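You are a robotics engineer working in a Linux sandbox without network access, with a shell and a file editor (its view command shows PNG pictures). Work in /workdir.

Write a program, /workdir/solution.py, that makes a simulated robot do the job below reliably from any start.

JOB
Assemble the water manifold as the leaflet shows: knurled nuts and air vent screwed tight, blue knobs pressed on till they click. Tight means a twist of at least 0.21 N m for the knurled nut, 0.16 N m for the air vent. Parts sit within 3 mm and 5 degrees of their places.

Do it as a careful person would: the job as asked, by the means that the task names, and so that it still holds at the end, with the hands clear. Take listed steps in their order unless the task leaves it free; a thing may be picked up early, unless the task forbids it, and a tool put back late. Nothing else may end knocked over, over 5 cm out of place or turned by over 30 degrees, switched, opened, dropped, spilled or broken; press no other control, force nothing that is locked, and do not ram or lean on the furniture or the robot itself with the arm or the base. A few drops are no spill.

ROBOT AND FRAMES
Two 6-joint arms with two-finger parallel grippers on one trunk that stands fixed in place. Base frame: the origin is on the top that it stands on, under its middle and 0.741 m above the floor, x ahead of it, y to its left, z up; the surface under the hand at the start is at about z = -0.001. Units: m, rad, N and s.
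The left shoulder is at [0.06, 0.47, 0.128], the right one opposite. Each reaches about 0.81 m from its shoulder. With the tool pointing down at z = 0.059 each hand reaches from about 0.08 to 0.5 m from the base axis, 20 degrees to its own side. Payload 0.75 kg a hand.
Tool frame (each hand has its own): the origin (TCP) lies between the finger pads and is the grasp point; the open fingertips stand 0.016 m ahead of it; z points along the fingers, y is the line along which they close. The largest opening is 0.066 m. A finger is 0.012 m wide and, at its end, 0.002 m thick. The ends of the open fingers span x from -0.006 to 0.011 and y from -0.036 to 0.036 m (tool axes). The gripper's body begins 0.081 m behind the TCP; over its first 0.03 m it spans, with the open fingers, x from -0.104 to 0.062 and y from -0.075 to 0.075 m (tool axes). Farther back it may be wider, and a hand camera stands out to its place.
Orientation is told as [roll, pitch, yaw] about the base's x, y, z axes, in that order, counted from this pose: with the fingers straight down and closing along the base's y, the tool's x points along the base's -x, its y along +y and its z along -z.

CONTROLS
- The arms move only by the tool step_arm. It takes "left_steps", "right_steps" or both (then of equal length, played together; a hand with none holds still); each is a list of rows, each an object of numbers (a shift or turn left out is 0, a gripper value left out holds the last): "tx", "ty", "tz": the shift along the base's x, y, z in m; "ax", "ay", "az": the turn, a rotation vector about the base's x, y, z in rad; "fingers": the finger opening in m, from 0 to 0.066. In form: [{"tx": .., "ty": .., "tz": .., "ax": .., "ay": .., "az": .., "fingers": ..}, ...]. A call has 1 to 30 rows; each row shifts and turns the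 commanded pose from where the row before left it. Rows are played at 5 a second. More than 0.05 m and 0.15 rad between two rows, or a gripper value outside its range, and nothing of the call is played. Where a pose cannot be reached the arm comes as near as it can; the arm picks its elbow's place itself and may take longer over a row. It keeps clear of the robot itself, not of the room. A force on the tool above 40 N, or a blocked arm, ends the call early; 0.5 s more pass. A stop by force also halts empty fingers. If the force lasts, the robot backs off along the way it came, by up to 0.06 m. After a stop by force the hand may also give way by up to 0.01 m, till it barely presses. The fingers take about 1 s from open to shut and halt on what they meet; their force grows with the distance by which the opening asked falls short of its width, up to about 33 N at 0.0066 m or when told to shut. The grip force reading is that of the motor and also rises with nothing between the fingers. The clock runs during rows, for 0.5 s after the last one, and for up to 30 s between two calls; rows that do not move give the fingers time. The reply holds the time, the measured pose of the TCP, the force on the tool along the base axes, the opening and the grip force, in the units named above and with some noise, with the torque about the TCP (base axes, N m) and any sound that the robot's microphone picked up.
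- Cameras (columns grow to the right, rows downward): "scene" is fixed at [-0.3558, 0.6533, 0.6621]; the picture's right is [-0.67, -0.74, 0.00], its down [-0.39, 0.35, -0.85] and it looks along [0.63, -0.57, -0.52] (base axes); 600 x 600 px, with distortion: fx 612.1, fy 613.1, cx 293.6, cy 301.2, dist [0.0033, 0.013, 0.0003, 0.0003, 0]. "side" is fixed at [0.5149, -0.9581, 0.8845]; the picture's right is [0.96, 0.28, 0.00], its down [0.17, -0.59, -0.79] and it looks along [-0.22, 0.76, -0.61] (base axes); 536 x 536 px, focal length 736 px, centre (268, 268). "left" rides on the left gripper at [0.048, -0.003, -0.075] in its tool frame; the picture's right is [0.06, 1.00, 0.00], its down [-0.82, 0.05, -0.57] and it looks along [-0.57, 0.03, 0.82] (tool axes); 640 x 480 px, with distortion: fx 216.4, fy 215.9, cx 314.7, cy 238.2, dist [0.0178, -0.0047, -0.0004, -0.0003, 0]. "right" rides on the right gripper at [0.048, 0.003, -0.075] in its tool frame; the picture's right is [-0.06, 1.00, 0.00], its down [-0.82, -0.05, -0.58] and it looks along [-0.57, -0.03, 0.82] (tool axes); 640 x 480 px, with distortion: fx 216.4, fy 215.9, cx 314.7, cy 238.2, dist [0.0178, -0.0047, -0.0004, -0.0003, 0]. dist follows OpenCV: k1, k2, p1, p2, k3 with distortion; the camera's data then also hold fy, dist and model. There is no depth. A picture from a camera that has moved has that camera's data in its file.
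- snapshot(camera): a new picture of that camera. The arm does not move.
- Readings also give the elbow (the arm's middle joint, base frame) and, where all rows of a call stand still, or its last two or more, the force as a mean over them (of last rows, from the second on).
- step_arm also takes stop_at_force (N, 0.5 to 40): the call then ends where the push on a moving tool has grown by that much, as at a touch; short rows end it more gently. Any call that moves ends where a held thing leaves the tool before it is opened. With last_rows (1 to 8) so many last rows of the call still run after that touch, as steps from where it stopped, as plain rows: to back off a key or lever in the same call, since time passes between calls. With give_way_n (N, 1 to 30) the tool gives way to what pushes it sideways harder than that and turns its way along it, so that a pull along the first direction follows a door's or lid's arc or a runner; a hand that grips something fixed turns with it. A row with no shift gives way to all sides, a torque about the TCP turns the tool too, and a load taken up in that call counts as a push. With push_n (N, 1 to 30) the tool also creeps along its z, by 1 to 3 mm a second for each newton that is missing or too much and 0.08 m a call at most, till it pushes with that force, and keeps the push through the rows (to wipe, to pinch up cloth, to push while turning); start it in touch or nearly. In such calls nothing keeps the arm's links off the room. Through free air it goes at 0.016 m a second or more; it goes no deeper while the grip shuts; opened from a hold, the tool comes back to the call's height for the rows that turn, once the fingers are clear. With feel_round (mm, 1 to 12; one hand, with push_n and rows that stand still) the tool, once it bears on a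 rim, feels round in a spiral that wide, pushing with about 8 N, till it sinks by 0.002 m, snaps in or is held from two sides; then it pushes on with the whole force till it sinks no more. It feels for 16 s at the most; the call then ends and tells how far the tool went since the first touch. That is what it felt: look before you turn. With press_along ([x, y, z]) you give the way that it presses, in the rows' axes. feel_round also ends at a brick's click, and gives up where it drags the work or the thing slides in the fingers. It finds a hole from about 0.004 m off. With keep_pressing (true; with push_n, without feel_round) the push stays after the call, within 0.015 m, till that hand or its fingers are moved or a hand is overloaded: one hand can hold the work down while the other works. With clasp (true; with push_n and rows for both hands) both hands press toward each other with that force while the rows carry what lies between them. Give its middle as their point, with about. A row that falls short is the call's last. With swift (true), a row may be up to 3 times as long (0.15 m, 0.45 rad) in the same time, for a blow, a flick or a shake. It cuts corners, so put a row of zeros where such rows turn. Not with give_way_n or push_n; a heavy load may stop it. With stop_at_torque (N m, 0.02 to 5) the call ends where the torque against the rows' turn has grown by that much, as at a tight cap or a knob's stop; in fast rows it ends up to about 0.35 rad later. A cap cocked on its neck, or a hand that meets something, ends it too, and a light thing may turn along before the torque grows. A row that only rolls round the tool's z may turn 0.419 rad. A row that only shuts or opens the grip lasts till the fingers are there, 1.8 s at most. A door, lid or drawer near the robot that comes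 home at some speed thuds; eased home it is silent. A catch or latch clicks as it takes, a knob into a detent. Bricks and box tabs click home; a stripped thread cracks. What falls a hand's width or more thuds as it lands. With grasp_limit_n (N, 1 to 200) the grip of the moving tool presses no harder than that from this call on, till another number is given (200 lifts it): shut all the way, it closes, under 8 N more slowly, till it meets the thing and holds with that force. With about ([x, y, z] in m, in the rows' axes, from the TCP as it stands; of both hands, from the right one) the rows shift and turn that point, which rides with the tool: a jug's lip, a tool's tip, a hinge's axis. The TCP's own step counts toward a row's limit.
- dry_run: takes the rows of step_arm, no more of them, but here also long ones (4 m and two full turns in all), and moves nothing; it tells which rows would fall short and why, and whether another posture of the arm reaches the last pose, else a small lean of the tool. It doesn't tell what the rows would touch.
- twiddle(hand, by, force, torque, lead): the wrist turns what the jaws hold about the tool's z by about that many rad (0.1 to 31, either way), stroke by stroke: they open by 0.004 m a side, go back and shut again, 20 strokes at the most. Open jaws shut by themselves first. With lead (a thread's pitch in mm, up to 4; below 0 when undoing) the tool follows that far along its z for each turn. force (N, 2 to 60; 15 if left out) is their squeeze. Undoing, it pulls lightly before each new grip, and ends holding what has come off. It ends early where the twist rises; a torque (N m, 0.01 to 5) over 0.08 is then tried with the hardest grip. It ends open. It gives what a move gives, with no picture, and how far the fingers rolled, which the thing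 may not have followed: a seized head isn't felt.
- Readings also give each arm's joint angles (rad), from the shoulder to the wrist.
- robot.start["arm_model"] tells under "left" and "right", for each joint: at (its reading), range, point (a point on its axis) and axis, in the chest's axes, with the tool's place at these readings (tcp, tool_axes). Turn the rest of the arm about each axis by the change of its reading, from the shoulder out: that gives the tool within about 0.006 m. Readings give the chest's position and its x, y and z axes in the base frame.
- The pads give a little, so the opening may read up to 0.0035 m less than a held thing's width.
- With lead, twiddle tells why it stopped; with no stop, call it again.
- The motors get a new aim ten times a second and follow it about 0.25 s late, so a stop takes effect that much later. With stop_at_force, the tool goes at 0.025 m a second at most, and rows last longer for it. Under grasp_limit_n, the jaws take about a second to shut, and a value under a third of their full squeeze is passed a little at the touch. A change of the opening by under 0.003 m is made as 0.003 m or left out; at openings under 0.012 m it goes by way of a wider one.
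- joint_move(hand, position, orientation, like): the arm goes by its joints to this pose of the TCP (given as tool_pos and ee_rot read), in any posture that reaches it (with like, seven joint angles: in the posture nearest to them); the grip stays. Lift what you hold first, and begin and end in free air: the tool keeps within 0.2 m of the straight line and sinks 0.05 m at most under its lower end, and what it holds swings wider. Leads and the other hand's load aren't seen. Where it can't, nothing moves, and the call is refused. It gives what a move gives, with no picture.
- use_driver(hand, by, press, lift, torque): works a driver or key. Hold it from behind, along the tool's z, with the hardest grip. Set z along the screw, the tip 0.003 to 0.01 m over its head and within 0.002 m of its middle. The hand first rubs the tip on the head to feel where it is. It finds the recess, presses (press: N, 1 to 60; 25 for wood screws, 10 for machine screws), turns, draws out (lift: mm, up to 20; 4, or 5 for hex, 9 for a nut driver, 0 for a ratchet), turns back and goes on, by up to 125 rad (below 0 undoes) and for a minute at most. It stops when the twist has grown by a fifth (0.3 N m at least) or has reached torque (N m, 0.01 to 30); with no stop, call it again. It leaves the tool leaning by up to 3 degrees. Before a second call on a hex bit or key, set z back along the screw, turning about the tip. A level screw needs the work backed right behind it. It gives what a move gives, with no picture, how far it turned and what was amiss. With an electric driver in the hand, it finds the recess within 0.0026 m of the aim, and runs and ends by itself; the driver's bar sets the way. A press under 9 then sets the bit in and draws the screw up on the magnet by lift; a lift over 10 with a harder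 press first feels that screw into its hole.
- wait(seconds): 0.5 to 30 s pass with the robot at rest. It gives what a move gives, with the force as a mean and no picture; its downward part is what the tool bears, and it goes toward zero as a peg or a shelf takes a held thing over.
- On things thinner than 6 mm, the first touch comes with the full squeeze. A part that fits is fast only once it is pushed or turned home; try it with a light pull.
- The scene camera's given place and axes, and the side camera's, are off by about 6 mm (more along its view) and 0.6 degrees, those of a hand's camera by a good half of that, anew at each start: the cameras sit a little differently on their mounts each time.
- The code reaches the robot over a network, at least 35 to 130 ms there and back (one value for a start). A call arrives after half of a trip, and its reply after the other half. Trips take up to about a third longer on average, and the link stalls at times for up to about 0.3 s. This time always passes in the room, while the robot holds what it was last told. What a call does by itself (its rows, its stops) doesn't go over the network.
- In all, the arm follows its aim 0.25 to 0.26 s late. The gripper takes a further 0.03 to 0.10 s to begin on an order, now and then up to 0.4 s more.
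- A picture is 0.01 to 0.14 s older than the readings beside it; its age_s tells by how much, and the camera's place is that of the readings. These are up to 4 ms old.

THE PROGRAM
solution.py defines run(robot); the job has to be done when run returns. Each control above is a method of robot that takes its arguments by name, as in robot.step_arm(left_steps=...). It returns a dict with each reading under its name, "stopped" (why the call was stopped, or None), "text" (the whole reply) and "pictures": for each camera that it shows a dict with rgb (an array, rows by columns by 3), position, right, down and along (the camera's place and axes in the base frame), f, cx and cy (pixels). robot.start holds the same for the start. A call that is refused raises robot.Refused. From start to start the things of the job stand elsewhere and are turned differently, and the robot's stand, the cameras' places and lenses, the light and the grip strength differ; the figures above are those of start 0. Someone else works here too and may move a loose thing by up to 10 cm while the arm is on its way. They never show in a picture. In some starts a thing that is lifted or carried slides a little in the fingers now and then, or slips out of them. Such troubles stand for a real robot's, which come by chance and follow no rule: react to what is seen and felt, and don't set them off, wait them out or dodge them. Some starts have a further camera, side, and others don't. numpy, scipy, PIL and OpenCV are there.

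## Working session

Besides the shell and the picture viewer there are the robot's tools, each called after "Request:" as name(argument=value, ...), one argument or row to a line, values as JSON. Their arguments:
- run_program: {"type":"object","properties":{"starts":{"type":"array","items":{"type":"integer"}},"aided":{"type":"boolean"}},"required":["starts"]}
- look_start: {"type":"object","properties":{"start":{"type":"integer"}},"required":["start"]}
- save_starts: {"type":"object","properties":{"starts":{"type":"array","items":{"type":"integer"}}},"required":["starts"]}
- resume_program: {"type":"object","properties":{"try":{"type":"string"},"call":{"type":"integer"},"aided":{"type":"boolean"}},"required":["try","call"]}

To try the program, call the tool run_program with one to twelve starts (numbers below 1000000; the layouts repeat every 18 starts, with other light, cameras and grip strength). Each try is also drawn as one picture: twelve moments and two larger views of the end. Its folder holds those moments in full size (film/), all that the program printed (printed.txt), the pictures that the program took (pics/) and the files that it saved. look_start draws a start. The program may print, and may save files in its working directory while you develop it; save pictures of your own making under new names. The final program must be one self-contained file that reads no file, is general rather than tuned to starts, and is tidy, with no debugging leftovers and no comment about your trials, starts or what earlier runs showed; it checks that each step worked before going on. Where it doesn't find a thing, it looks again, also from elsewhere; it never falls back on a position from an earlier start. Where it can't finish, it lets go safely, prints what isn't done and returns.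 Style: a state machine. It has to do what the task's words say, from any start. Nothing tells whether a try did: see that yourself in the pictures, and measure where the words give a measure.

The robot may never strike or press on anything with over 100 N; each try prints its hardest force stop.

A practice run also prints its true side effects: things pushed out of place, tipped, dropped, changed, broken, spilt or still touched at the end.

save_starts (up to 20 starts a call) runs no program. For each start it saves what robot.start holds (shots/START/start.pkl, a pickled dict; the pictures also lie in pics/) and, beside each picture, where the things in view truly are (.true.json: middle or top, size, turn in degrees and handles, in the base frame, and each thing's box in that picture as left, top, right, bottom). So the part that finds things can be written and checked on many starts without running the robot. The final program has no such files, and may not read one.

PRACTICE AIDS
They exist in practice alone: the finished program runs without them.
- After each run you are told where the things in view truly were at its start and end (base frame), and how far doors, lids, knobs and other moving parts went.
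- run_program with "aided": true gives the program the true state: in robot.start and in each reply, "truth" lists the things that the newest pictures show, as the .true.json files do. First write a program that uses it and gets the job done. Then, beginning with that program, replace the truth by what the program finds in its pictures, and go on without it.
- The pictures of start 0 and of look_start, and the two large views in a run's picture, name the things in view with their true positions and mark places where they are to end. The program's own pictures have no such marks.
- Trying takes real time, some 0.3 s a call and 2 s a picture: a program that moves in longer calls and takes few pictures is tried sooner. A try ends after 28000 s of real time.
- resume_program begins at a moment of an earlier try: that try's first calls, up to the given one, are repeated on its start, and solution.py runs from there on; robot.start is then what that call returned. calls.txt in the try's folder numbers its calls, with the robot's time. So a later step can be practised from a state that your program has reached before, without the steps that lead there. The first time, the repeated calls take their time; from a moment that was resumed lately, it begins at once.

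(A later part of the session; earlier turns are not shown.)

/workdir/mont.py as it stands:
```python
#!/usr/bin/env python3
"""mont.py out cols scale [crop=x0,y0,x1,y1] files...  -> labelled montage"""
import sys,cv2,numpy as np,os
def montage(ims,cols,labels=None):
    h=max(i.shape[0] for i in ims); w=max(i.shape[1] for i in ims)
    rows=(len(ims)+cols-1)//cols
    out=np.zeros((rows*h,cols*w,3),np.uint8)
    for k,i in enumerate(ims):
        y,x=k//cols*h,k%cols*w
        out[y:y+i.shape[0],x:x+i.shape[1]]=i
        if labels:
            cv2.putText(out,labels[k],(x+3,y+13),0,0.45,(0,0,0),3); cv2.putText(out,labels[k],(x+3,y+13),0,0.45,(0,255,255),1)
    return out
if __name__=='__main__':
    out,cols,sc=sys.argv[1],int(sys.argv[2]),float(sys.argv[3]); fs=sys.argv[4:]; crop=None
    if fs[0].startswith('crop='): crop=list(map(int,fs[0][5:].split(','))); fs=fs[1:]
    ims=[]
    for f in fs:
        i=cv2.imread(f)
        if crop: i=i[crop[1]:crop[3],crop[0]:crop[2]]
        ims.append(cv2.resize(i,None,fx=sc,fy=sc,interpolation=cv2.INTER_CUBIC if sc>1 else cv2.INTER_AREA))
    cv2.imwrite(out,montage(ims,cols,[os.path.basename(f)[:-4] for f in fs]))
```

```bash
cd /workdir && P=runs/041_start1057/pics; python3 mont.py v/s1057.png 3 0.75 $P/446_right.png $P/462_right.png $P/464_right.png $P/467_right.png $P/469_right.png $P/471_right.png $P/489_right.png $P/500_right.png $P/556_right.png; sed -n 1470,1893p solution.py
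```

```text
class Job:
    """The state machine: each state is a method that does its step, checks it and names the next state."""

    MOST_STEPS, MOST_SETBACKS = 400, 8

    def __init__(self, robot):
        self.link, self.bench = Link(robot), Bench()
        self.arms = [Arm(self.link, side) for side in ("left", "right")]
        self.move = self.held = self.seat = self.level = None
        self.setbacks, self.fastened = 0, False

    def run(self):
        state = State.ORIENT
        for steps_left in reversed(range(self.MOST_STEPS)):
            patience = min(steps_left - 2, self.MOST_SETBACKS - self.setbacks)
            if patience < (-1 if state is State.RECOVER else 0):
                state = State.RETREAT
            try:
                state = getattr(self, state.name.lower())()
            except (Trouble, ValueError, LookupError) as trouble:
                print(f"{state.name.lower()}: {trouble}")
                self.setbacks += 1
                state = {State.ORIENT: State.ORIENT, State.RETREAT: State.END}.get(state, State.RECOVER)
            if state is State.END:
                break
        for seat in self.bench.open_seats:
            print(f"Not done: the {seat.kind.name} at {seat.middle[1] / MM:+.0f} mm along the bar.")
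        if not self.bench.open_seats:
            print("The manifold is assembled.")

    # ---- helpers

    def relief(self):
        return Relief(self.bench, self.arms)

    @staticmethod
    def parking_pose(arm):
        return inverse(arm.board) @ hand_pose(0.25, 0.42 * arm.sign, 0.25, -30 * arm.sign)

    @staticmethod
    def lookouts(arm):
        """Poses from which the hand's camera takes in the whole bar."""
        places = (0.2, 0.07, 0), (0.19, 0.06, -16), (0.26, 0.05, 0), (0.17, 0.14, -10), (0.24, 0.16, 10)
        return [inverse(arm.board) @ hand_pose(x, y * arm.sign, 0.24, 0, lean) for x, y, lean in places]

    def use(self, arm):
        """Parks the arm at work, unless it is this one."""
        if self.arm is not arm:
            self.travel(self.parking_pose(self.arm))
            arm.expect_bar(self.arm.bar)
        self.arm = arm

    def travel(self, goal):
        load = [hull_of(solid)[::2] for solid in self.held.solids] if self.held else []
        self.arm.follow(route(self.arm, self.relief(), goal, load))

    def rise(self, by):
        self.arm.glide(shifted(self.arm.pose, by * EZ), 15 * MM)

    def draw_back(self):
        """Lifts the fingertips above all that can stand on the bar."""
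        self.rise(max(0.118 - carry(self.arm.pose, TIP * EZ)[2], 5 * MM))

    def lower_to(self, goal, side=0.8 * MM):
        """Comes down on the goal from straight above."""
        above = self.arm.pose[2, 3] - goal[2, 3]
        for height in mm(45, 22, 6):
            if above > height + 3 * MM:
                self.arm.glide(shifted(goal, height * EZ), 12 * MM)
        if above > 3 * MM:
            self.arm.glide(goal)
        self.arm.settle(goal, side)

    def carried(self):
        return self.held.moved(self.arm.pose)

    def look(self):
        load = self.carried().solids if self.held else []
        picture = self.arm.look(self.bench.shape, self.bench.loose_solids() + load)
        if picture.bar is not None:
            self.bench.bar = picture.bar
        return picture

    def look_at_bar(self):
        """A picture that shows the bar; if it has left its place, seeks it from above before it complains."""
        arm = self.arm
        for _ in range(2):
            picture = self.look()
            if picture.bar is not None:
                return picture
            arm.doubt_bar(4 * MM)
        for lookout in self.lookouts(arm):
            self.travel(lookout)
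            if arm.find_bar(self.bench.shape):
                self.bench.bar = arm.bar
                break
        raise Trouble("the bar is not where it was")

    def check_hold(self, picture):
        """Sees how the held part sits between the fingers now; whether that is about as planned."""
        part = fit_held(picture, self.carried(), self.arm.pose)
        if not part:
            return False
        self.held = part.moved(inverse(self.arm.pose))
        return angle(self.held.moved(self.move.release).axis, self.move.goal.axis) < 20 * DEG

    def give_up_hold(self):
        """Changes the move so that the held part is put down again, and shuns the grasp that it came from."""
        self.bench.shunned.append(self.move.grasp)
        aside = self.planner(self.move.part).aside(self.move.holds_with(self.held))
        if aside:
            self.move = aside
        else:
            self.move.turn_back()

    def tool_for(self, goal):
        """The tool's pose, near the planned one, that has the held part at the goal."""
        tool = self.move.release
        axis = self.held.moved(tool).axis
        if angle(axis, goal.axis) > 3 * DEG:
            tool = frame(swing(axis, goal.axis)) @ tool
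        return shifted(tool, goal.middle - self.held.moved(tool).middle)

    def enters_seat(self, prove):
        """Whether the lowered part is in its seat. It is felt in if it stands proud, or has to prove it by sinking."""
        seated = self.bench.at_level(self.seat, self.seat.kind.loose_z).middle
        before = self.carried().middle - seated
        if length(before[:2]) < 4 * MM and (prove or before[2] > 2.2 * MM):
            self.arm.press(4, 6, feel_round=3)
        after = self.carried().middle - seated
        sank = before[2] - after[2] > 2 * MM
        return length(after[:2]) < 6 * MM and after[2] < 3.3 * MM and (sank or not prove)

    def holds(self, kind):
        return abs(self.arm.opening - kind.grip_width) < 3 * MM

    def let_go(self, opening):
        self.held = None
        self.arm.grip(opening)

    def upright_hold(self, level, pinch=PINCH, turned=0.0):
        """The pose in which the hand, headed as it is or turned on, takes the part on the seat from straight above."""
        part = self.bench.at_level(self.seat, level)
        headed = frame(frames_along(EZ, -self.arm.pose[:3, 0]), part.middle) @ spin(EZ, -turned)
        return headed @ tool_on(part.kind, 0, pinch)

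    def look_at_seat(self):
        """The part as it sits on the seat, or None; then that viewpoint is shunned."""
        bench, kind = self.bench, self.seat.kind
        bench.loose.append(bench.at_level(self.seat, kind.loose_z))
        try:
            lookout = Holds(self.arm, self.relief(), bench, bench.at_level(self.seat, 0.121), 25 * MM, True).poses[0]
            self.travel(lookout)
            picture = self.look_at_bar()
        finally:
            bench.loose.pop()
        part = fit_seated(picture, bench.at_level(self.seat, kind.home_z), bench.fixed_solids)
        if not part:
            bench.shunned.append(lookout)
        return part

    def planner(self, part):
        return Planner(self.bench, self.arms, part, self.bench.seats_for(part.kind))

    # ---- states

    def orient(self):
        """Each arm finds its fingers and the board in its camera's pictures."""
        boards = []
        for arm, other in (self.arms[::-1], self.arms):
            other.swing_to(self.parking_pose(other))
            self.arm = arm
            arm.grip(WIDE_OPEN)
            for lookout in self.lookouts(arm):
                arm.swing_to(lookout)
                if arm.find_board(self.bench.shape, boards):
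                    boards.append(arm.board)
                    break
            else:
                raise Trouble(f"the {arm.side} hand does not see the manifold")
        return State.SURVEY

    def survey(self):
        """Both hands look over their halves of the bench; after a setback, from other places."""
        pictures, turned = [], (0, -25, 25)[self.setbacks % 3]
        for arm in sorted(self.arms, key=lambda arm: arm is not self.arm):
            self.use(arm)
            arm.grip(WIDE_OPEN)
            arm.doubt_bar(2 * MM)
            nearest, y = max(-0.12, 0.19 - arm.board[0, 3]), (0.13, 0.2)[self.setbacks % 2] * arm.sign
            farther_back = [(nearest, -44)] if self.setbacks else []
            for x, lean in ((max(nearest, -0.06), 0), (nearest, -22), *farther_back, (0.02, 22)):
                pose = hand_pose(x, y, 0.2, turned, lean)
                if strain(arm, pose[None]) + self.relief().crowding(pose[None], HAND_BODY) < 100:
                    self.travel(pose)
                    pictures.append(self.look() if pictures else self.look_at_bar())
        self.bench.take_stock(pictures)
        return State.CHOOSE

    def choose(self):
        """Takes up the leaflet's next step."""
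        self.seat = None
        if not self.bench.open_seats:
            return State.RETREAT
        kind = self.bench.open_seats[0].kind
        parts = sorted((part for part in self.bench.loose if part.kind is kind), key=lambda part: -part.certainty)
        moves = [self.planner(part).best_move() for part in parts[:len(self.bench.seats_for(kind))]]
        self.move = min(filter(None, moves), key=lambda move: move.rank, default=None)
        if not self.move:
            raise Trouble(f"no {kind.name} is in {'reach' if moves else 'sight'}")
        return State.APPROACH

    def approach(self):
        """Looks at the part from just above the grasp, since it may have been moved."""
        for _ in range(4):
            move = self.move
            self.use(move.arm)
            self.arm.grip(WIDE_OPEN)
            self.travel(shifted(move.grasp, HOVER * EZ))
            picture = self.look()
            part = self.bench.find_again(picture, move.part)
            self.move = part and self.planner(part).best_move()
            if not self.move:
                raise Trouble(f"the {move.part.kind.name} is not where it was")
            step = gap(move.grasp, self.move.grasp)
            if self.move.arm is move.arm and length(step[:3]) < 10 * MM and length(step[3:]) < 18 * DEG:
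                return State.PICK
        raise Trouble(f"the {part.kind.name} is not seen clearly")

    def pick(self):
        arm, move, kind = self.arm, self.move, self.move.part.kind
        arm.grip(move.opening)
        self.lower_to(move.grasp)
        part = move.part.moved(inverse(arm.pose))
        arm.grip(0)
        if not self.holds(kind):
            self.bench.shunned.append(move.grasp)
            arm.grip(move.opening)
            raise Trouble(f"the fingers missed the {kind.name}")
        self.bench.loose.remove(move.part)
        self.held = Part(kind, part.middle * [1, 0, 1], unit(part.axis * [1, 0, 1]))
        self.rise(HOVER - 5 * MM)
        return State.PUT_ON if move.seat else State.SET_ASIDE

    def set_aside(self):
        """Puts the part down on a spot that is seen to be free."""
        for _ in range(3):
            move = self.move
            self.travel(shifted(self.tool_for(move.goal), HOVER * EZ))
            picture = self.look()
            as_planned = self.check_hold(picture)
            self.bench.review(picture, move.goal.middle, load=self.carried().solids)
            if as_planned and all(length(part.middle - move.goal.middle) > 40 * MM for part in self.bench.loose):
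                break
            self.give_up_hold()
        self.setbacks += move.goal is move.part
        self.lower_to(shifted(self.tool_for(move.goal), 4 * MM * EZ), 2 * MM)
        self.arm.glide(shifted(self.tool_for(move.goal), -0.5 * MM * EZ), 4 * MM, in_free_air=False)
        self.let_go(move.release_opening)
        self.bench.loose.append(move.goal)
        self.rise(HOVER - 5 * MM)
        return State.CHOOSE

    def put_on(self):
        """Lines the part up over its port by sight and lowers it; where it stands on a rim, feels it in."""
        arm, kind = self.arm, self.held.kind
        self.seat, self.level, self.fastened, self.link.heard = self.move.seat, kind.loose_z, False, ""

        def tool_at(level):
            return self.tool_for(self.bench.at_level(self.seat, level))

        self.travel(tool_at(kind.clear_z + 16 * MM))
        for _ in range(3):
            if not self.check_hold(self.look_at_bar()):
                self.give_up_hold()
                raise Trouble(f"the {kind.name} sits badly in the fingers")
            goal = tool_at(kind.clear_z + 6 * MM)
            step = gap(arm.pose, goal)
            arm.glide(goal, 8 * MM)
            if length(step[:2]) < 4 * MM and length(step[3:]) < 4 * DEG:
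                break
        if kind is NUT and arm.settle(goal, 1.5 * MM, 4 * MM) < 2.5 * MM:
            goal = tool_at(kind.loose_z + 15 * MM)
            arm.glide(goal, 6 * MM)
        if arm.settle(goal, height=3.5 * MM) > 2 * MM:
            raise Trouble(f"the {kind.name} does not line up")
        arm.glide(tool_at(kind.loose_z - 1.5 * MM), 5 * MM, in_free_air=False)
        straight = angle(arm.pose[:3, 2], -EZ) < 6 * DEG
        if not self.enters_seat(prove=kind is INSERT and not straight):
            raise Trouble(f"the {kind.name} does not go on")
        if straight and not kind.torque:
            return State.PRESS_HOME
        self.let_go(kind.grip_width + 12 * MM)
        return State.SCREW if straight else State.CHECK

    def press_home(self):
        """Presses a knob by its sides; an insert is held lightly, so that the fingertips bear on its flange."""
        arm, kind = self.arm, self.seat.kind
        if not self.held or length(gap(arm.pose, self.upright_hold(self.level))[:2]) > 2.5 * MM:
            self.let_go(kind.grip_width + 16 * MM)
            self.lower_to(self.upright_hold(self.level))
        arm.grip(0, 6 if kind is INSERT else 200)
        flange_home = self.upright_hold(kind.home_z - 3 * MM)[2, 3]
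        for force in (25, 30, 30) if kind is INSERT else (22, 27, 30):
            arm.press(force)
            if arm.pose[2, 3] < flange_home if kind is INSERT else "snap" in self.link.heard:
                break
        self.fastened = kind is INSERT or "snap" in self.link.heard or self.level < kind.home_z + MM
        self.let_go(max(arm.opening, kind.grip_width) + 12 * MM)
        return State.CHECK

    def screw(self):
        """Runs the part down stroke by stroke till it binds; one that bound too high is first backed off."""
        arm, kind = self.arm, self.seat.kind
        opening = kind.grip_width + 12 * MM
        arm.grip(opening)
        self.lower_to(self.upright_hold(self.level, ROLLING_PINCH), 1.2 * MM)
        first, last = rolling_range(arm, self.relief())
        strokes = [(first, last, kind.home_z, 18, 0.1)] * int(36 / max(last - first, 1) + 1)
        if self.fastened:
            strokes.insert(0, (last, first, kind.loose_z, 200, 0.4))
        self.fastened = False
        for start, end, level, force, torque in strokes:
            arm.roll(start - arm.rolled)
            arm.grip(0, force)
            if not self.holds(kind):
                break
            hold = self.upright_hold(level, ROLLING_PINCH)
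            arm.rest_at(hold)
            stopped = arm.roll(end - arm.rolled, 0.25, stop_at_torque=torque)
            bound = "torque" in stopped and end > start
            if not self.holds(kind) or length(gap(arm.pose, hold)[:2]) > (6 if bound else 4) * MM:
                break
            arm.grip(opening)
            if bound:
                return State.TIGHTEN
        arm.grip(opening)
        return State.CHECK

    def tighten(self):
        """Takes the part hard and turns on in small steps till the wrist's twist is ample or the fingers slip."""
        arm, kind = self.arm, self.seat.kind
        left_to_turn, twists, firmest = 0.45, [0], 0
        lacking = max(arm.rolled + left_to_turn - rolling_range(arm, self.relief())[1], 0)
        self.lower_to(self.upright_hold(kind.home_z, turned=-lacking), 1.2 * MM)
        arm.grip(0)
        while self.holds(kind) and left_to_turn > 0 and firmest < kind.torque + 0.06:
            step = 0.025 if twists[-1] < kind.torque - 0.03 else 0.013
            slipping = firmest >= kind.torque and max(twists[-3:]) < firmest - 0.03
            if slipping or arm.roll(step):
                break
            left_to_turn -= step
            twists.append(arm.reading("wrist_torque")[2])
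            firmest = max(firmest, min(twists[-2:]))
        self.fastened |= firmest >= kind.torque
        print(f"{kind.name}: twisted with {firmest:.2f} N m")
        arm.grip(kind.grip_width + 12 * MM)
        return State.CHECK

    def check(self):
        """Draws back and sees how the part sits on its port; if it is not seen, looks from another side too."""
        arm, bench, seat, kind = self.arm, self.bench, self.seat, self.seat.kind
        for each in self.arms:
            each.doubt_bar(0.5 * MM)
        self.draw_back()
        arm.grip(WIDE_OPEN)
        part = self.look_at_seat() or self.look_at_seat()
        if not part:
            self.seat = None
            raise Trouble(f"the {kind.name} is not on its port")
        self.level = carry(inverse(bench.bar), part.middle)[2]
        if self.fastened and self.level < (kind.home_z + kind.loose_z) / 2 and part.tilt < 5 * DEG:
            bench.fill(seat)
            self.setbacks = 0
            return State.CHOOSE
        self.setbacks += 1
        if kind.torque:
            return State.SCREW
        if part.tilt < (13 if kind is INSERT and not self.fastened else 7) * DEG:
            return State.PRESS_HOME
        bench.loose.append(part)
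        return State.TAKE_OFF

    def take_off(self):
        """Goes for a part that has jammed at a slant, to lift it off and put it on anew."""
        self.move = self.planner(self.bench.loose[-1]).best_move()
        if not self.move:
            raise Trouble(f"the jammed {self.bench.loose.pop().kind.name} is out of reach")
        self.use(self.move.arm)
        self.travel(shifted(self.move.grasp, 40 * MM * EZ))
        return State.PICK

    def recover(self):
        """Tries again with what the hand still holds, now and then from a fresh grasp; else looks anew."""
        arm = self.arm
        arm.take_aim()
        if self.held and self.holds(self.held.kind):
            self.rise(35 * MM)
            if self.setbacks % 3 == 0:
                self.give_up_hold()
            return State.PUT_ON if self.move.seat else State.SET_ASIDE
        self.let_go(min(max(arm.opening + 10 * MM, 30 * MM), WIDE_OPEN))
        if self.seat:
            return State.CHECK
        if arm.pose[2, 3] < 0.06:
            self.rise(50 * MM)
        return State.SURVEY

    def retreat(self):
        """Puts back what the hand holds and takes the hand clear."""
        if self.held:
            self.give_up_hold()
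            self.set_aside()
        elif self.seat:
            self.draw_back()
        self.travel(self.parking_pose(self.arm))
        return State.END


def run(robot):
    Job(robot).run()
```

View /workdir/v/s1057.png

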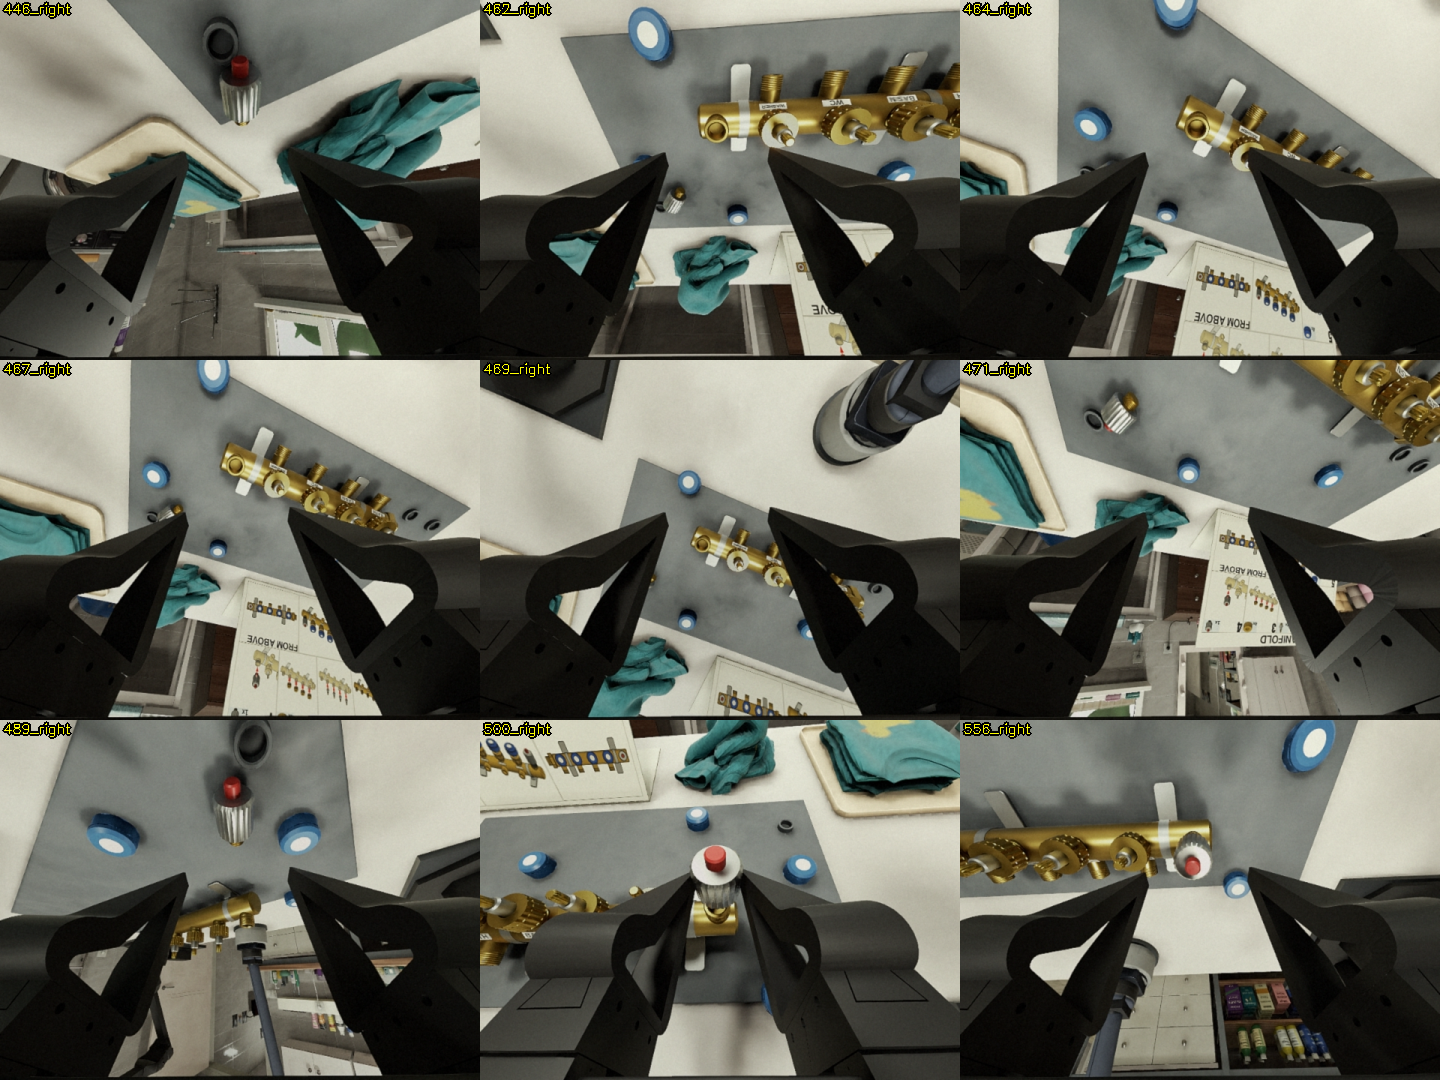

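Request:
run_program(
  starts=[1071,1072,1073],
)

```text
start 1071: the program ran to its end; ended at 1264 s after 685 calls; force stops 0; side effects: none; picture: runs/043_start1071/film.png
truly, at the start (base frame, m): valve insert middle [0.087, 0.207, 0.029], turned 66.0 degrees; valve insert middle [0.079, 0.159, 0.021], turned -113.0 degrees; valve insert middle [0.211, 0.23, 0.029], turned 40.0 degrees; valve insert middle [0.202, 0.163, 0.029], turned -81.0 degrees; knurled nut middle [0.273, 0.204, 0.014], turned -81.0 degrees; valve knob middle [0.24, -0.279, 0.016], turned -81.0 degrees; knurled nut middle [0.245, 0.153, 0.014], turned -171.0 degrees; valve knob middle [0.35, -0.274, 0.016], turned -36.0 degrees; knurled nut middle [0.34, 0.213, 0.014], turned -129.0 degrees; valve knob middle [0.459, -0.186, 0.014], turned 59.0 degrees; knurled nut middle [0.36, 0.063, 0.014], turned 51.0 degrees; valve knob middle [0.327, 0.154, 0.016], turned -170.0 degrees; air vent middle [0.457, -0.261, 0.021], turned -71.0 degrees; manifold bar middle [0.205, -0.038, 0.038], turned -81.0 degrees; water manifold leaflet middle [0.54, 0.245, 0.131], turned -81.0 degrees; water manifold board middle [0.274, -0.025, 0.006], turned -81.0 degrees
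truly, at the end (base frame, m): valve insert middle [0.19, 0.062, 0.079], turned 151.0 degrees; valve insert middle [0.218, -0.115, 0.079], turned -151.0 degrees; valve insert middle [0.199, 0.002, 0.079], turned 101.0 degrees; valve insert middle [0.209, -0.056, 0.079], turned -77.0 degrees; knurled nut middle [0.19, 0.062, 0.07], turned -12.0 degrees; valve knob middle [0.199, 0.002, 0.1], turned -128.0 degrees; knurled nut middle [0.208, -0.057, 0.07], turned -56.0 degrees; valve knob middle [0.209, -0.056, 0.1], turned -62.0 degrees; knurled nut middle [0.199, 0.003, 0.07], turned -79.0 degrees; valve knob middle [0.218, -0.115, 0.1], turned 92.0 degrees; knurled nut middle [0.218, -0.116, 0.07], turned -175.0 degrees; valve knob middle [0.19, 0.062, 0.1], turned -117.0 degrees; air vent middle [0.226, -0.171, 0.085], turned 177.0 degrees; water manifold leaflet middle [0.54, 0.245, 0.131], turned -81.0 degrees; folded teal t-shirt middle [0.595, -0.436, 0.033], turned 100.0 degrees; folded teal t-shirt middle [0.593, -0.431, 0.012], turned 99.0 degrees
knurled nut: twisted with 0.41 N m
knurled nut: twisted with 0.41 N m
knurled nut: twisted with 0.41 N m
pick: the left arm did not get through (stopped in row 6 (left hand): the held thing left the tool; the commanded pose is now the measured one)
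knurled nut: twisted with 0.38 N m
air vent: twisted with 0.36 N m
The manifold is assembled.

start 1072: the program ran to its end; ended at 1181 s after 641 calls; force stops 1, the hardest at 42 N; side effects: none; picture: runs/043_start1072/film.png
truly, at the start (base frame, m): valve insert middle [0.081, 0.2, 0.008], turned -38.0 degrees; valve insert middle [0.148, 0.262, 0.03], turned 96.0 degrees; valve insert middle [0.24, 0.329, 0.03], turned -87.0 degrees; valve insert middle [0.314, 0.094, 0.03], turned -109.0 degrees; knurled nut middle [0.303, 0.31, 0.015], turned -123.0 degrees; valve knob middle [0.141, -0.052, 0.014], turned -173.0 degrees; knurled nut middle [0.447, -0.05, 0.015], turned -89.0 degrees; valve knob middle [0.231, -0.124, 0.017], turned -43.0 degrees; knurled nut middle [0.385, 0.326, 0.015], turned -87.0 degrees; valve knob middle [0.445, -0.108, 0.017], turned -17.0 degrees; knurled nut middle [0.302, 0.216, 0.015], turned -140.0 degrees; valve knob middle [0.339, -0.008, 0.017], turned 36.0 degrees; air vent middle [0.163, -0.182, 0.022], turned -124.0 degrees; manifold bar middle [0.222, 0.072, 0.039], turned -87.0 degrees; water manifold board middle [0.292, 0.076, 0.007], turned -87.0 degrees; teal t-shirt middle [0.588, -0.084, 0.031], its own corners (two of the hem, then the upper outer ends) [[0.666, -0.075, 0.001], [0.595, -0.087, 0.001], [0.534, 0.012, 0.0], [0.646, -0.158, 0.0]], the middle of its top edge [0.502, -0.065, 0.004], 20% lying open
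truly, at the end (base frame, m): valve insert middle [0.219, 0.171, 0.08], turned 9.0 degrees; valve insert middle [0.224, 0.051, 0.08], turned -171.0 degrees; valve insert middle [0.222, 0.111, 0.08], turned -52.0 degrees; valve insert middle [0.227, -0.009, 0.08], turned -52.0 degrees; knurled nut middle [0.219, 0.172, 0.071], turned -92.0 degrees; valve knob middle [0.224, 0.051, 0.101], turned -16.0 degrees; knurled nut middle [0.226, -0.008, 0.071], turned -41.0 degrees; valve knob middle [0.222, 0.111, 0.101], turned 144.0 degrees; knurled nut middle [0.222, 0.112, 0.071], turned -41.0 degrees; valve knob middle [0.227, -0.009, 0.101], turned -21.0 degrees; knurled nut middle [0.224, 0.052, 0.071], turned 47.0 degrees; valve knob middle [0.219, 0.171, 0.101], turned 18.0 degrees; air vent middle [0.229, -0.064, 0.086], turned -178.0 degrees; water manifold leaflet middle [0.57, 0.334, 0.132], turned -80.0 degrees; folded teal t-shirt middle [0.565, -0.369, 0.034], turned 94.0 degrees; folded teal t-shirt middle [0.563, -0.364, 0.013], turned 92.0 degrees
knurled nut: twisted with 0.39 N m
knurled nut: twisted with 0.42 N m
knurled nut: twisted with 0.38 N m
knurled nut: twisted with 0.38 N m
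air vent: twisted with 0.35 N m
The manifold is assembled.

start 1073: the program ran to its end; ended at 1291 s after 654 calls; force stops 0; side effects: none; picture: runs/043_start1073/film.png
truly, at the start (base frame, m): valve insert middle [0.141, 0.209, 0.028], turned -132.0 degrees; valve insert middle [0.014, 0.178, 0.007], turned -40.0 degrees; valve insert middle [0.07, 0.048, 0.02], turned 91.0 degrees; valve insert middle [0.379, 0.084, 0.028], turned 123.0 degrees; knurled nut middle [0.266, 0.207, 0.014], turned 12.0 degrees; valve knob middle [0.121, -0.286, 0.015], turned -44.0 degrees; knurled nut middle [0.39, -0.095, 0.012], turned -106.0 degrees; valve knob middle [0.239, -0.264, 0.015], turned -26.0 degrees; knurled nut middle [0.385, 0.22, 0.011], turned 20.0 degrees; valve knob middle [0.283, -0.199, 0.015], turned 136.0 degrees; knurled nut middle [0.324, -0.048, 0.014], turned -14.0 degrees; valve knob middle [0.259, -0.013, 0.015], turned -115.0 degrees; air vent middle [0.432, -0.237, 0.013], turned -166.0 degrees; water manifold leaflet middle [0.523, 0.229, 0.13], turned -89.0 degrees; water manifold board middle [0.234, -0.03, 0.006], turned -89.0 degrees; manifold bar middle [0.164, -0.033, 0.038], turned -89.0 degrees
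truly, at the end (base frame, m): valve insert middle [0.164, 0.009, 0.079], turned -88.0 degrees; valve insert middle [0.167, -0.11, 0.079], turned 19.0 degrees; valve insert middle [0.166, -0.051, 0.079], turned -157.0 degrees; knurled nut middle [0.162, 0.069, 0.069], turned 59.0 degrees; valve knob middle [0.166, -0.051, 0.099], turned -180.0 degrees; knurled nut middle [0.167, -0.11, 0.069], turned 40.0 degrees; valve knob middle [0.167, -0.11, 0.099], turned -42.0 degrees; knurled nut middle [0.164, 0.009, 0.069], turned -26.0 degrees; valve knob middle [0.164, 0.009, 0.099], turned 172.0 degrees; knurled nut middle [0.165, -0.05, 0.069], turned -64.0 degrees; valve knob middle [0.162, 0.069, 0.099], turned -135.0 degrees; air vent middle [0.169, -0.166, 0.084], turned 171.0 degrees; folded teal t-shirt middle [0.496, -0.482, 0.033], turned 92.0 degrees; folded teal t-shirt middle [0.494, -0.477, 0.012], turned 91.0 degrees; linen tray middle [0.495, -0.479, 0.004], turned 91.0 degrees; water manifold leaflet middle [0.523, 0.229, 0.13], turned -89.0 degrees
knurled nut: twisted with 0.40 N m
knurled nut: twisted with 0.38 N m
knurled nut: twisted with 0.40 N m
pick: the fingers missed the knurled nut
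knurled nut: twisted with 0.40 N m
air vent: twisted with 0.34 N m
The manifold is assembled.
```

```bash
cd /workdir && ls runs/042_start1064/pics | grep png | sed 's/.png//' | tr '\n' ' '
```

```text
000_left 000_right 000_scene 000_side 006_right 012_left 014_left 017_left 019_left 025_right 027_right 030_right 035_right 053_right 065_right 078_right 092_right 105_right 112_left 122_left 133_left 135_left 145_left 163_left 166_left 175_left 186_left 190_left 201_left 212_left 222_left 263_left 270_right 277_left 279_left 294_left 296_left 298_left 300_left 304_right 306_right 309_right 311_right 313_right 316_right 327_right 329_right 367_right 372_left 382_left 429_left 435_right 449_right 499_right 501_right 510_right 563_right 568_left 579_left 590_left 599_left 609_left 612_left 622_left 634_right 647_right 662_right 664_right 673_right 686_right 688_right 699_right 711_right 
```

```bash
cd /workdir && ls runs/043_start1073/pics | grep png | sed 's/.png//' | tr '\n' ' '; echo; awk '{$1="";$2="";$3="";print}' runs/043_start1072/calls.txt | sort | uniq -c; cat runs/043_start1072/printed.txt; P=runs/042_start1064/pics; python3 mont.py v/s1064.png 3 0.7 $P/263_left.png $P/270_right.png $P/277_left.png $P/279_left.png $P/294_left.png $P/300_left.png $P/311_right.png $P/313_right.png $P/316_right.png; grep -n "force" solution.py | head -30
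```

```text
000_left 000_right 000_scene 000_side 006_right 012_left 014_left 017_left 019_left 026_right 028_right 031_right 038_left 054_left 070_left 084_left 099_left 115_left 117_left 129_left 141_left 147_right 158_right 172_right 178_left 192_left 202_left 209_right 221_right 235_left 246_left 257_left 268_left 311_left 317_right 327_right 370_right 372_right 381_right 425_right 431_left 444_left 446_left 448_left 450_left 455_right 457_right 459_right 461_right 465_left 474_left 515_left 522_right 531_right 542_right 553_right 561_right 608_right 611_right 622_right 635_right 637_right 647_right 658_right 660_right 670_right 681_right 688_left 697_left 707_left 
     27    joint_move
     57    snapshot
    557    step_arm
knurled nut: twisted with 0.39 N m
knurled nut: twisted with 0.42 N m
knurled nut: twisted with 0.38 N m
knurled nut: twisted with 0.38 N m
air vent: twisted with 0.35 N m
The manifold is assembled.
1156:    def press(self, force, rows=12, **options):
1159:        self.link.call("step_arm", **still, push_n=force, press_along=[0, 0, -1], **options)
1174:    def grip(self, opening, force=200):
1176:            self.link.call("step_arm", **{self.side + "_steps": [{"fingers": float(opening)}]}, grasp_limit_n=force)
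1776:        for force in (25, 30, 30) if kind is INSERT else (22, 27, 30):
1777:            arm.press(force)
1795:        for start, end, level, force, torque in strokes:
1797:            arm.grip(0, force)
```

View /workdir/v/s1064.png

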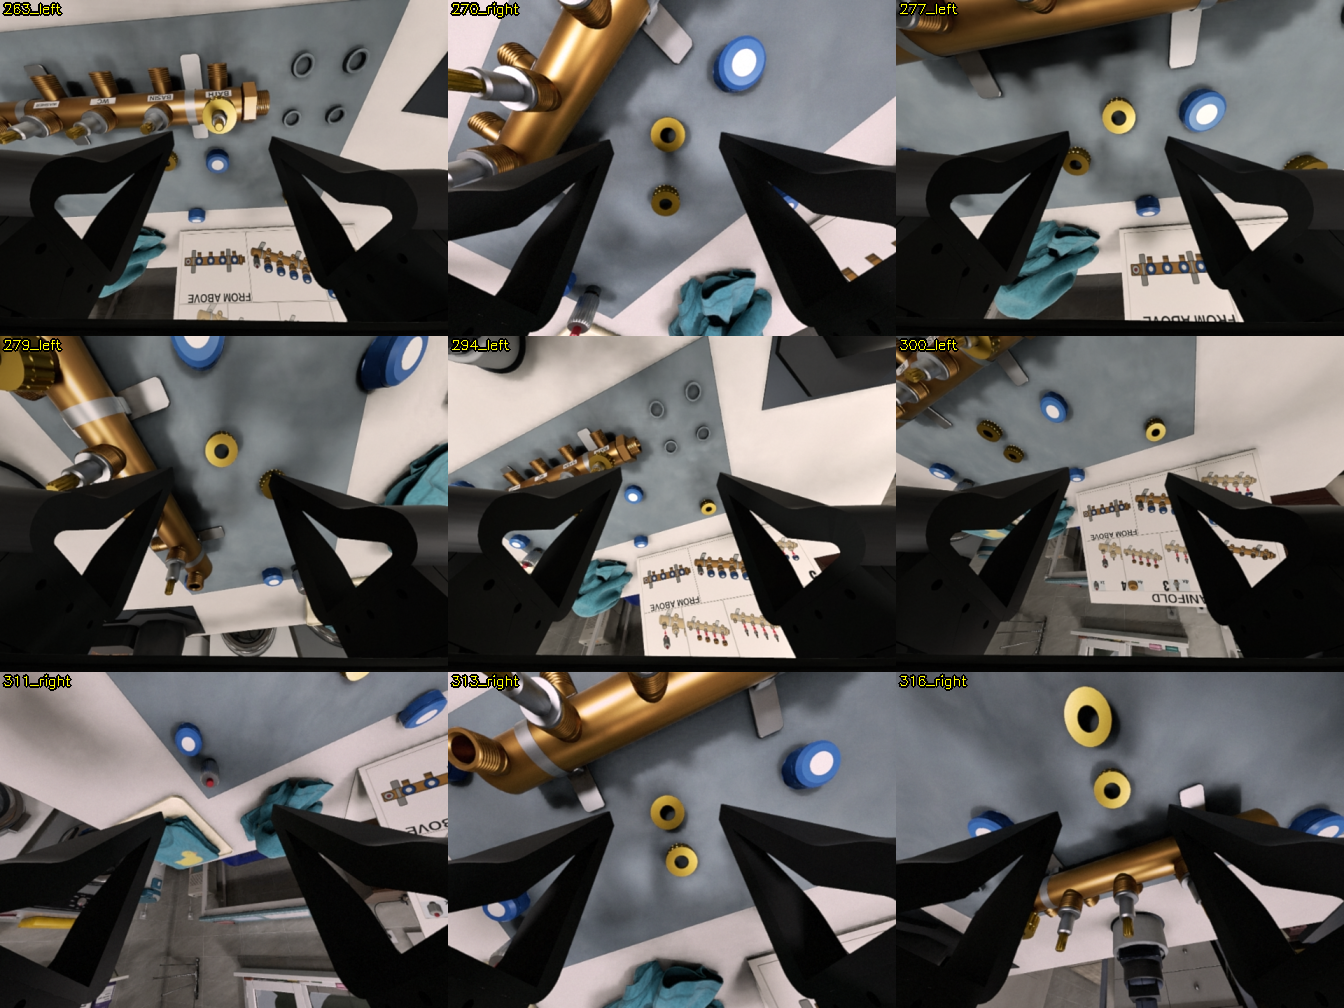

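View /workdir/runs/043_start1072/film.png

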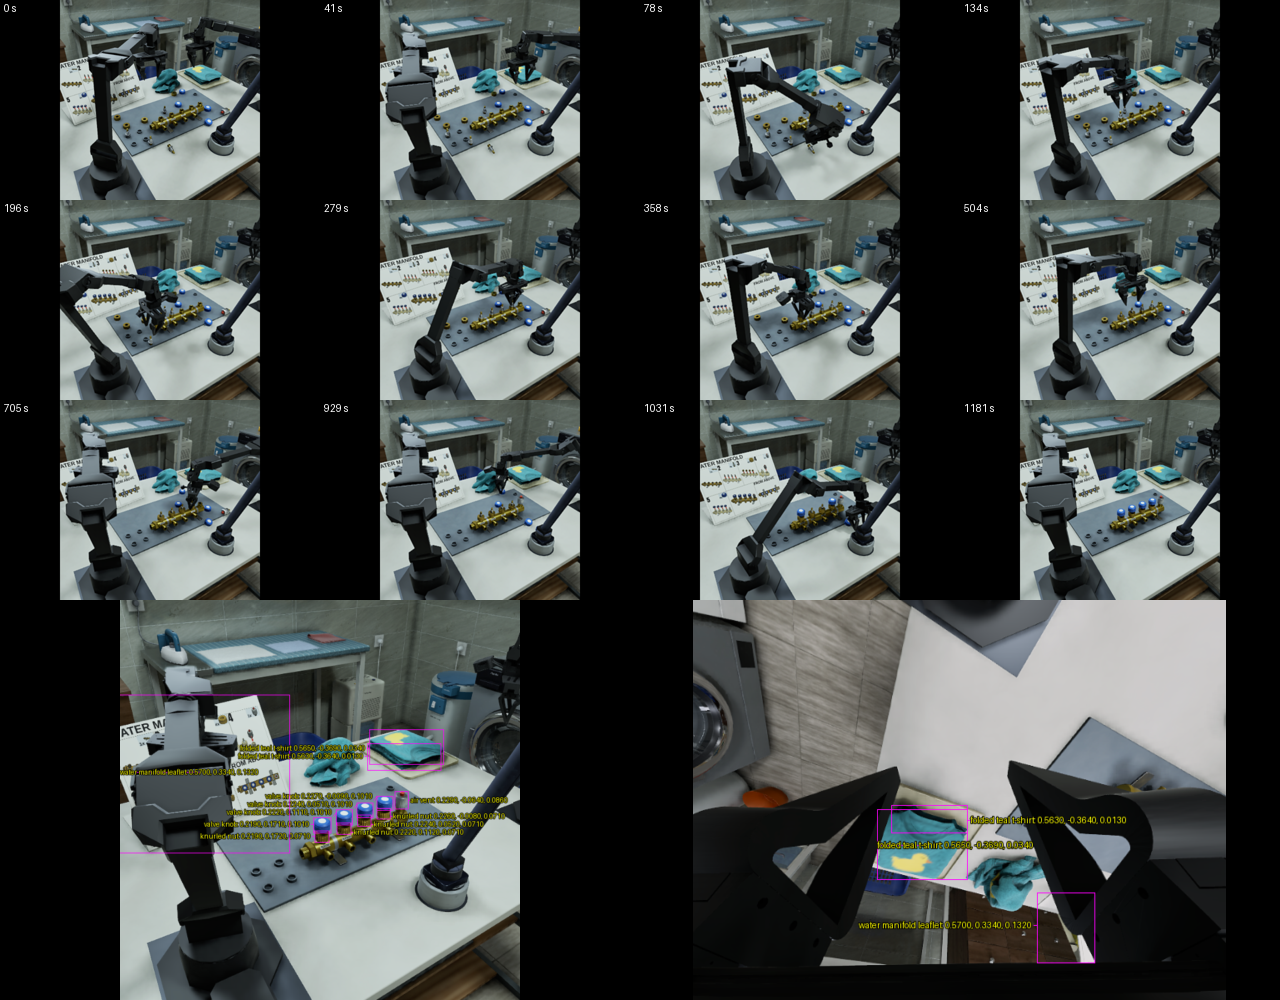

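View /workdir/runs/043_start1073/film.png

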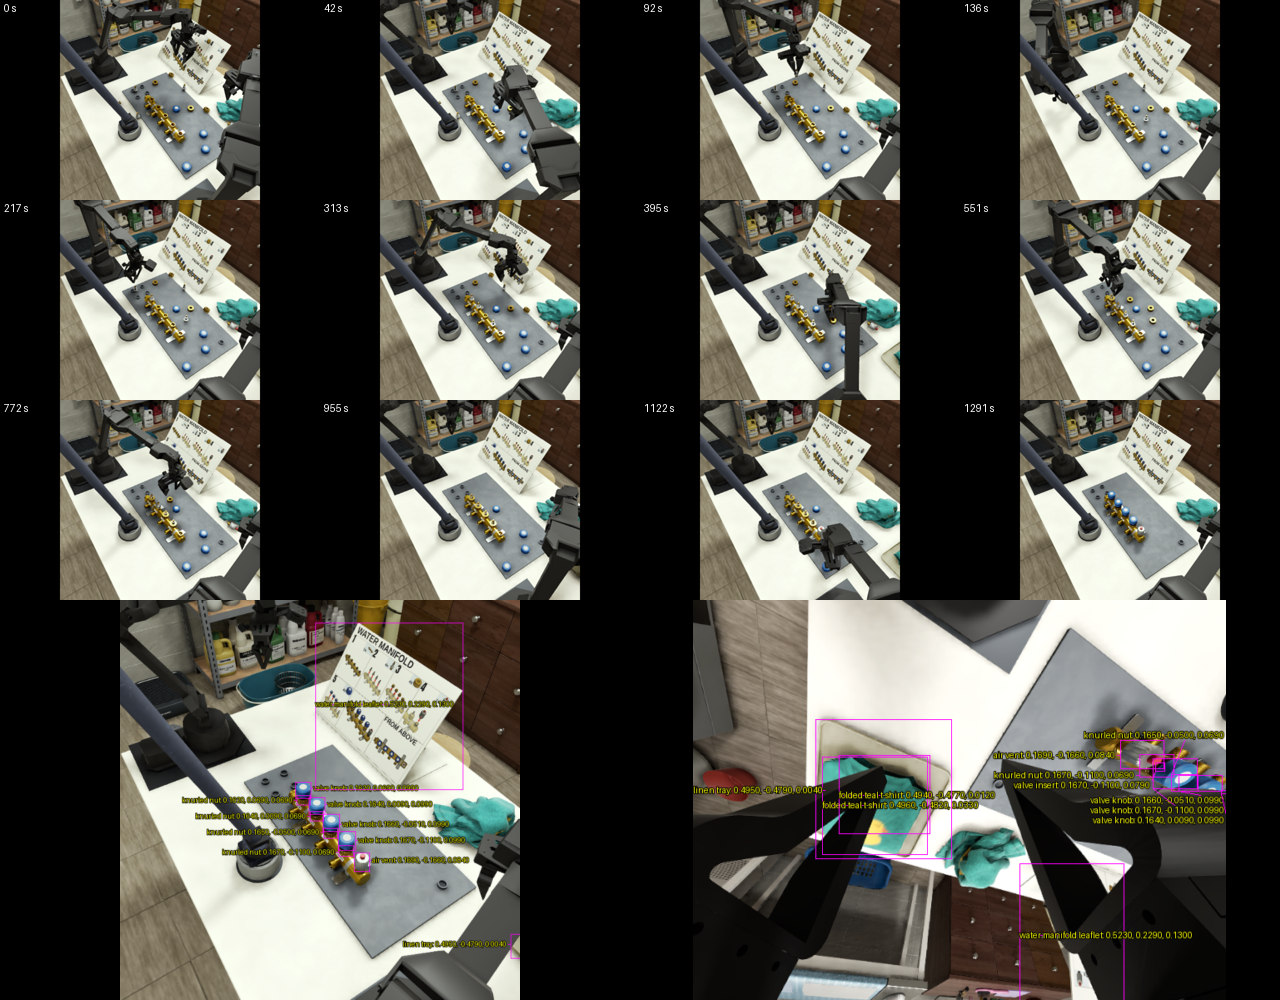

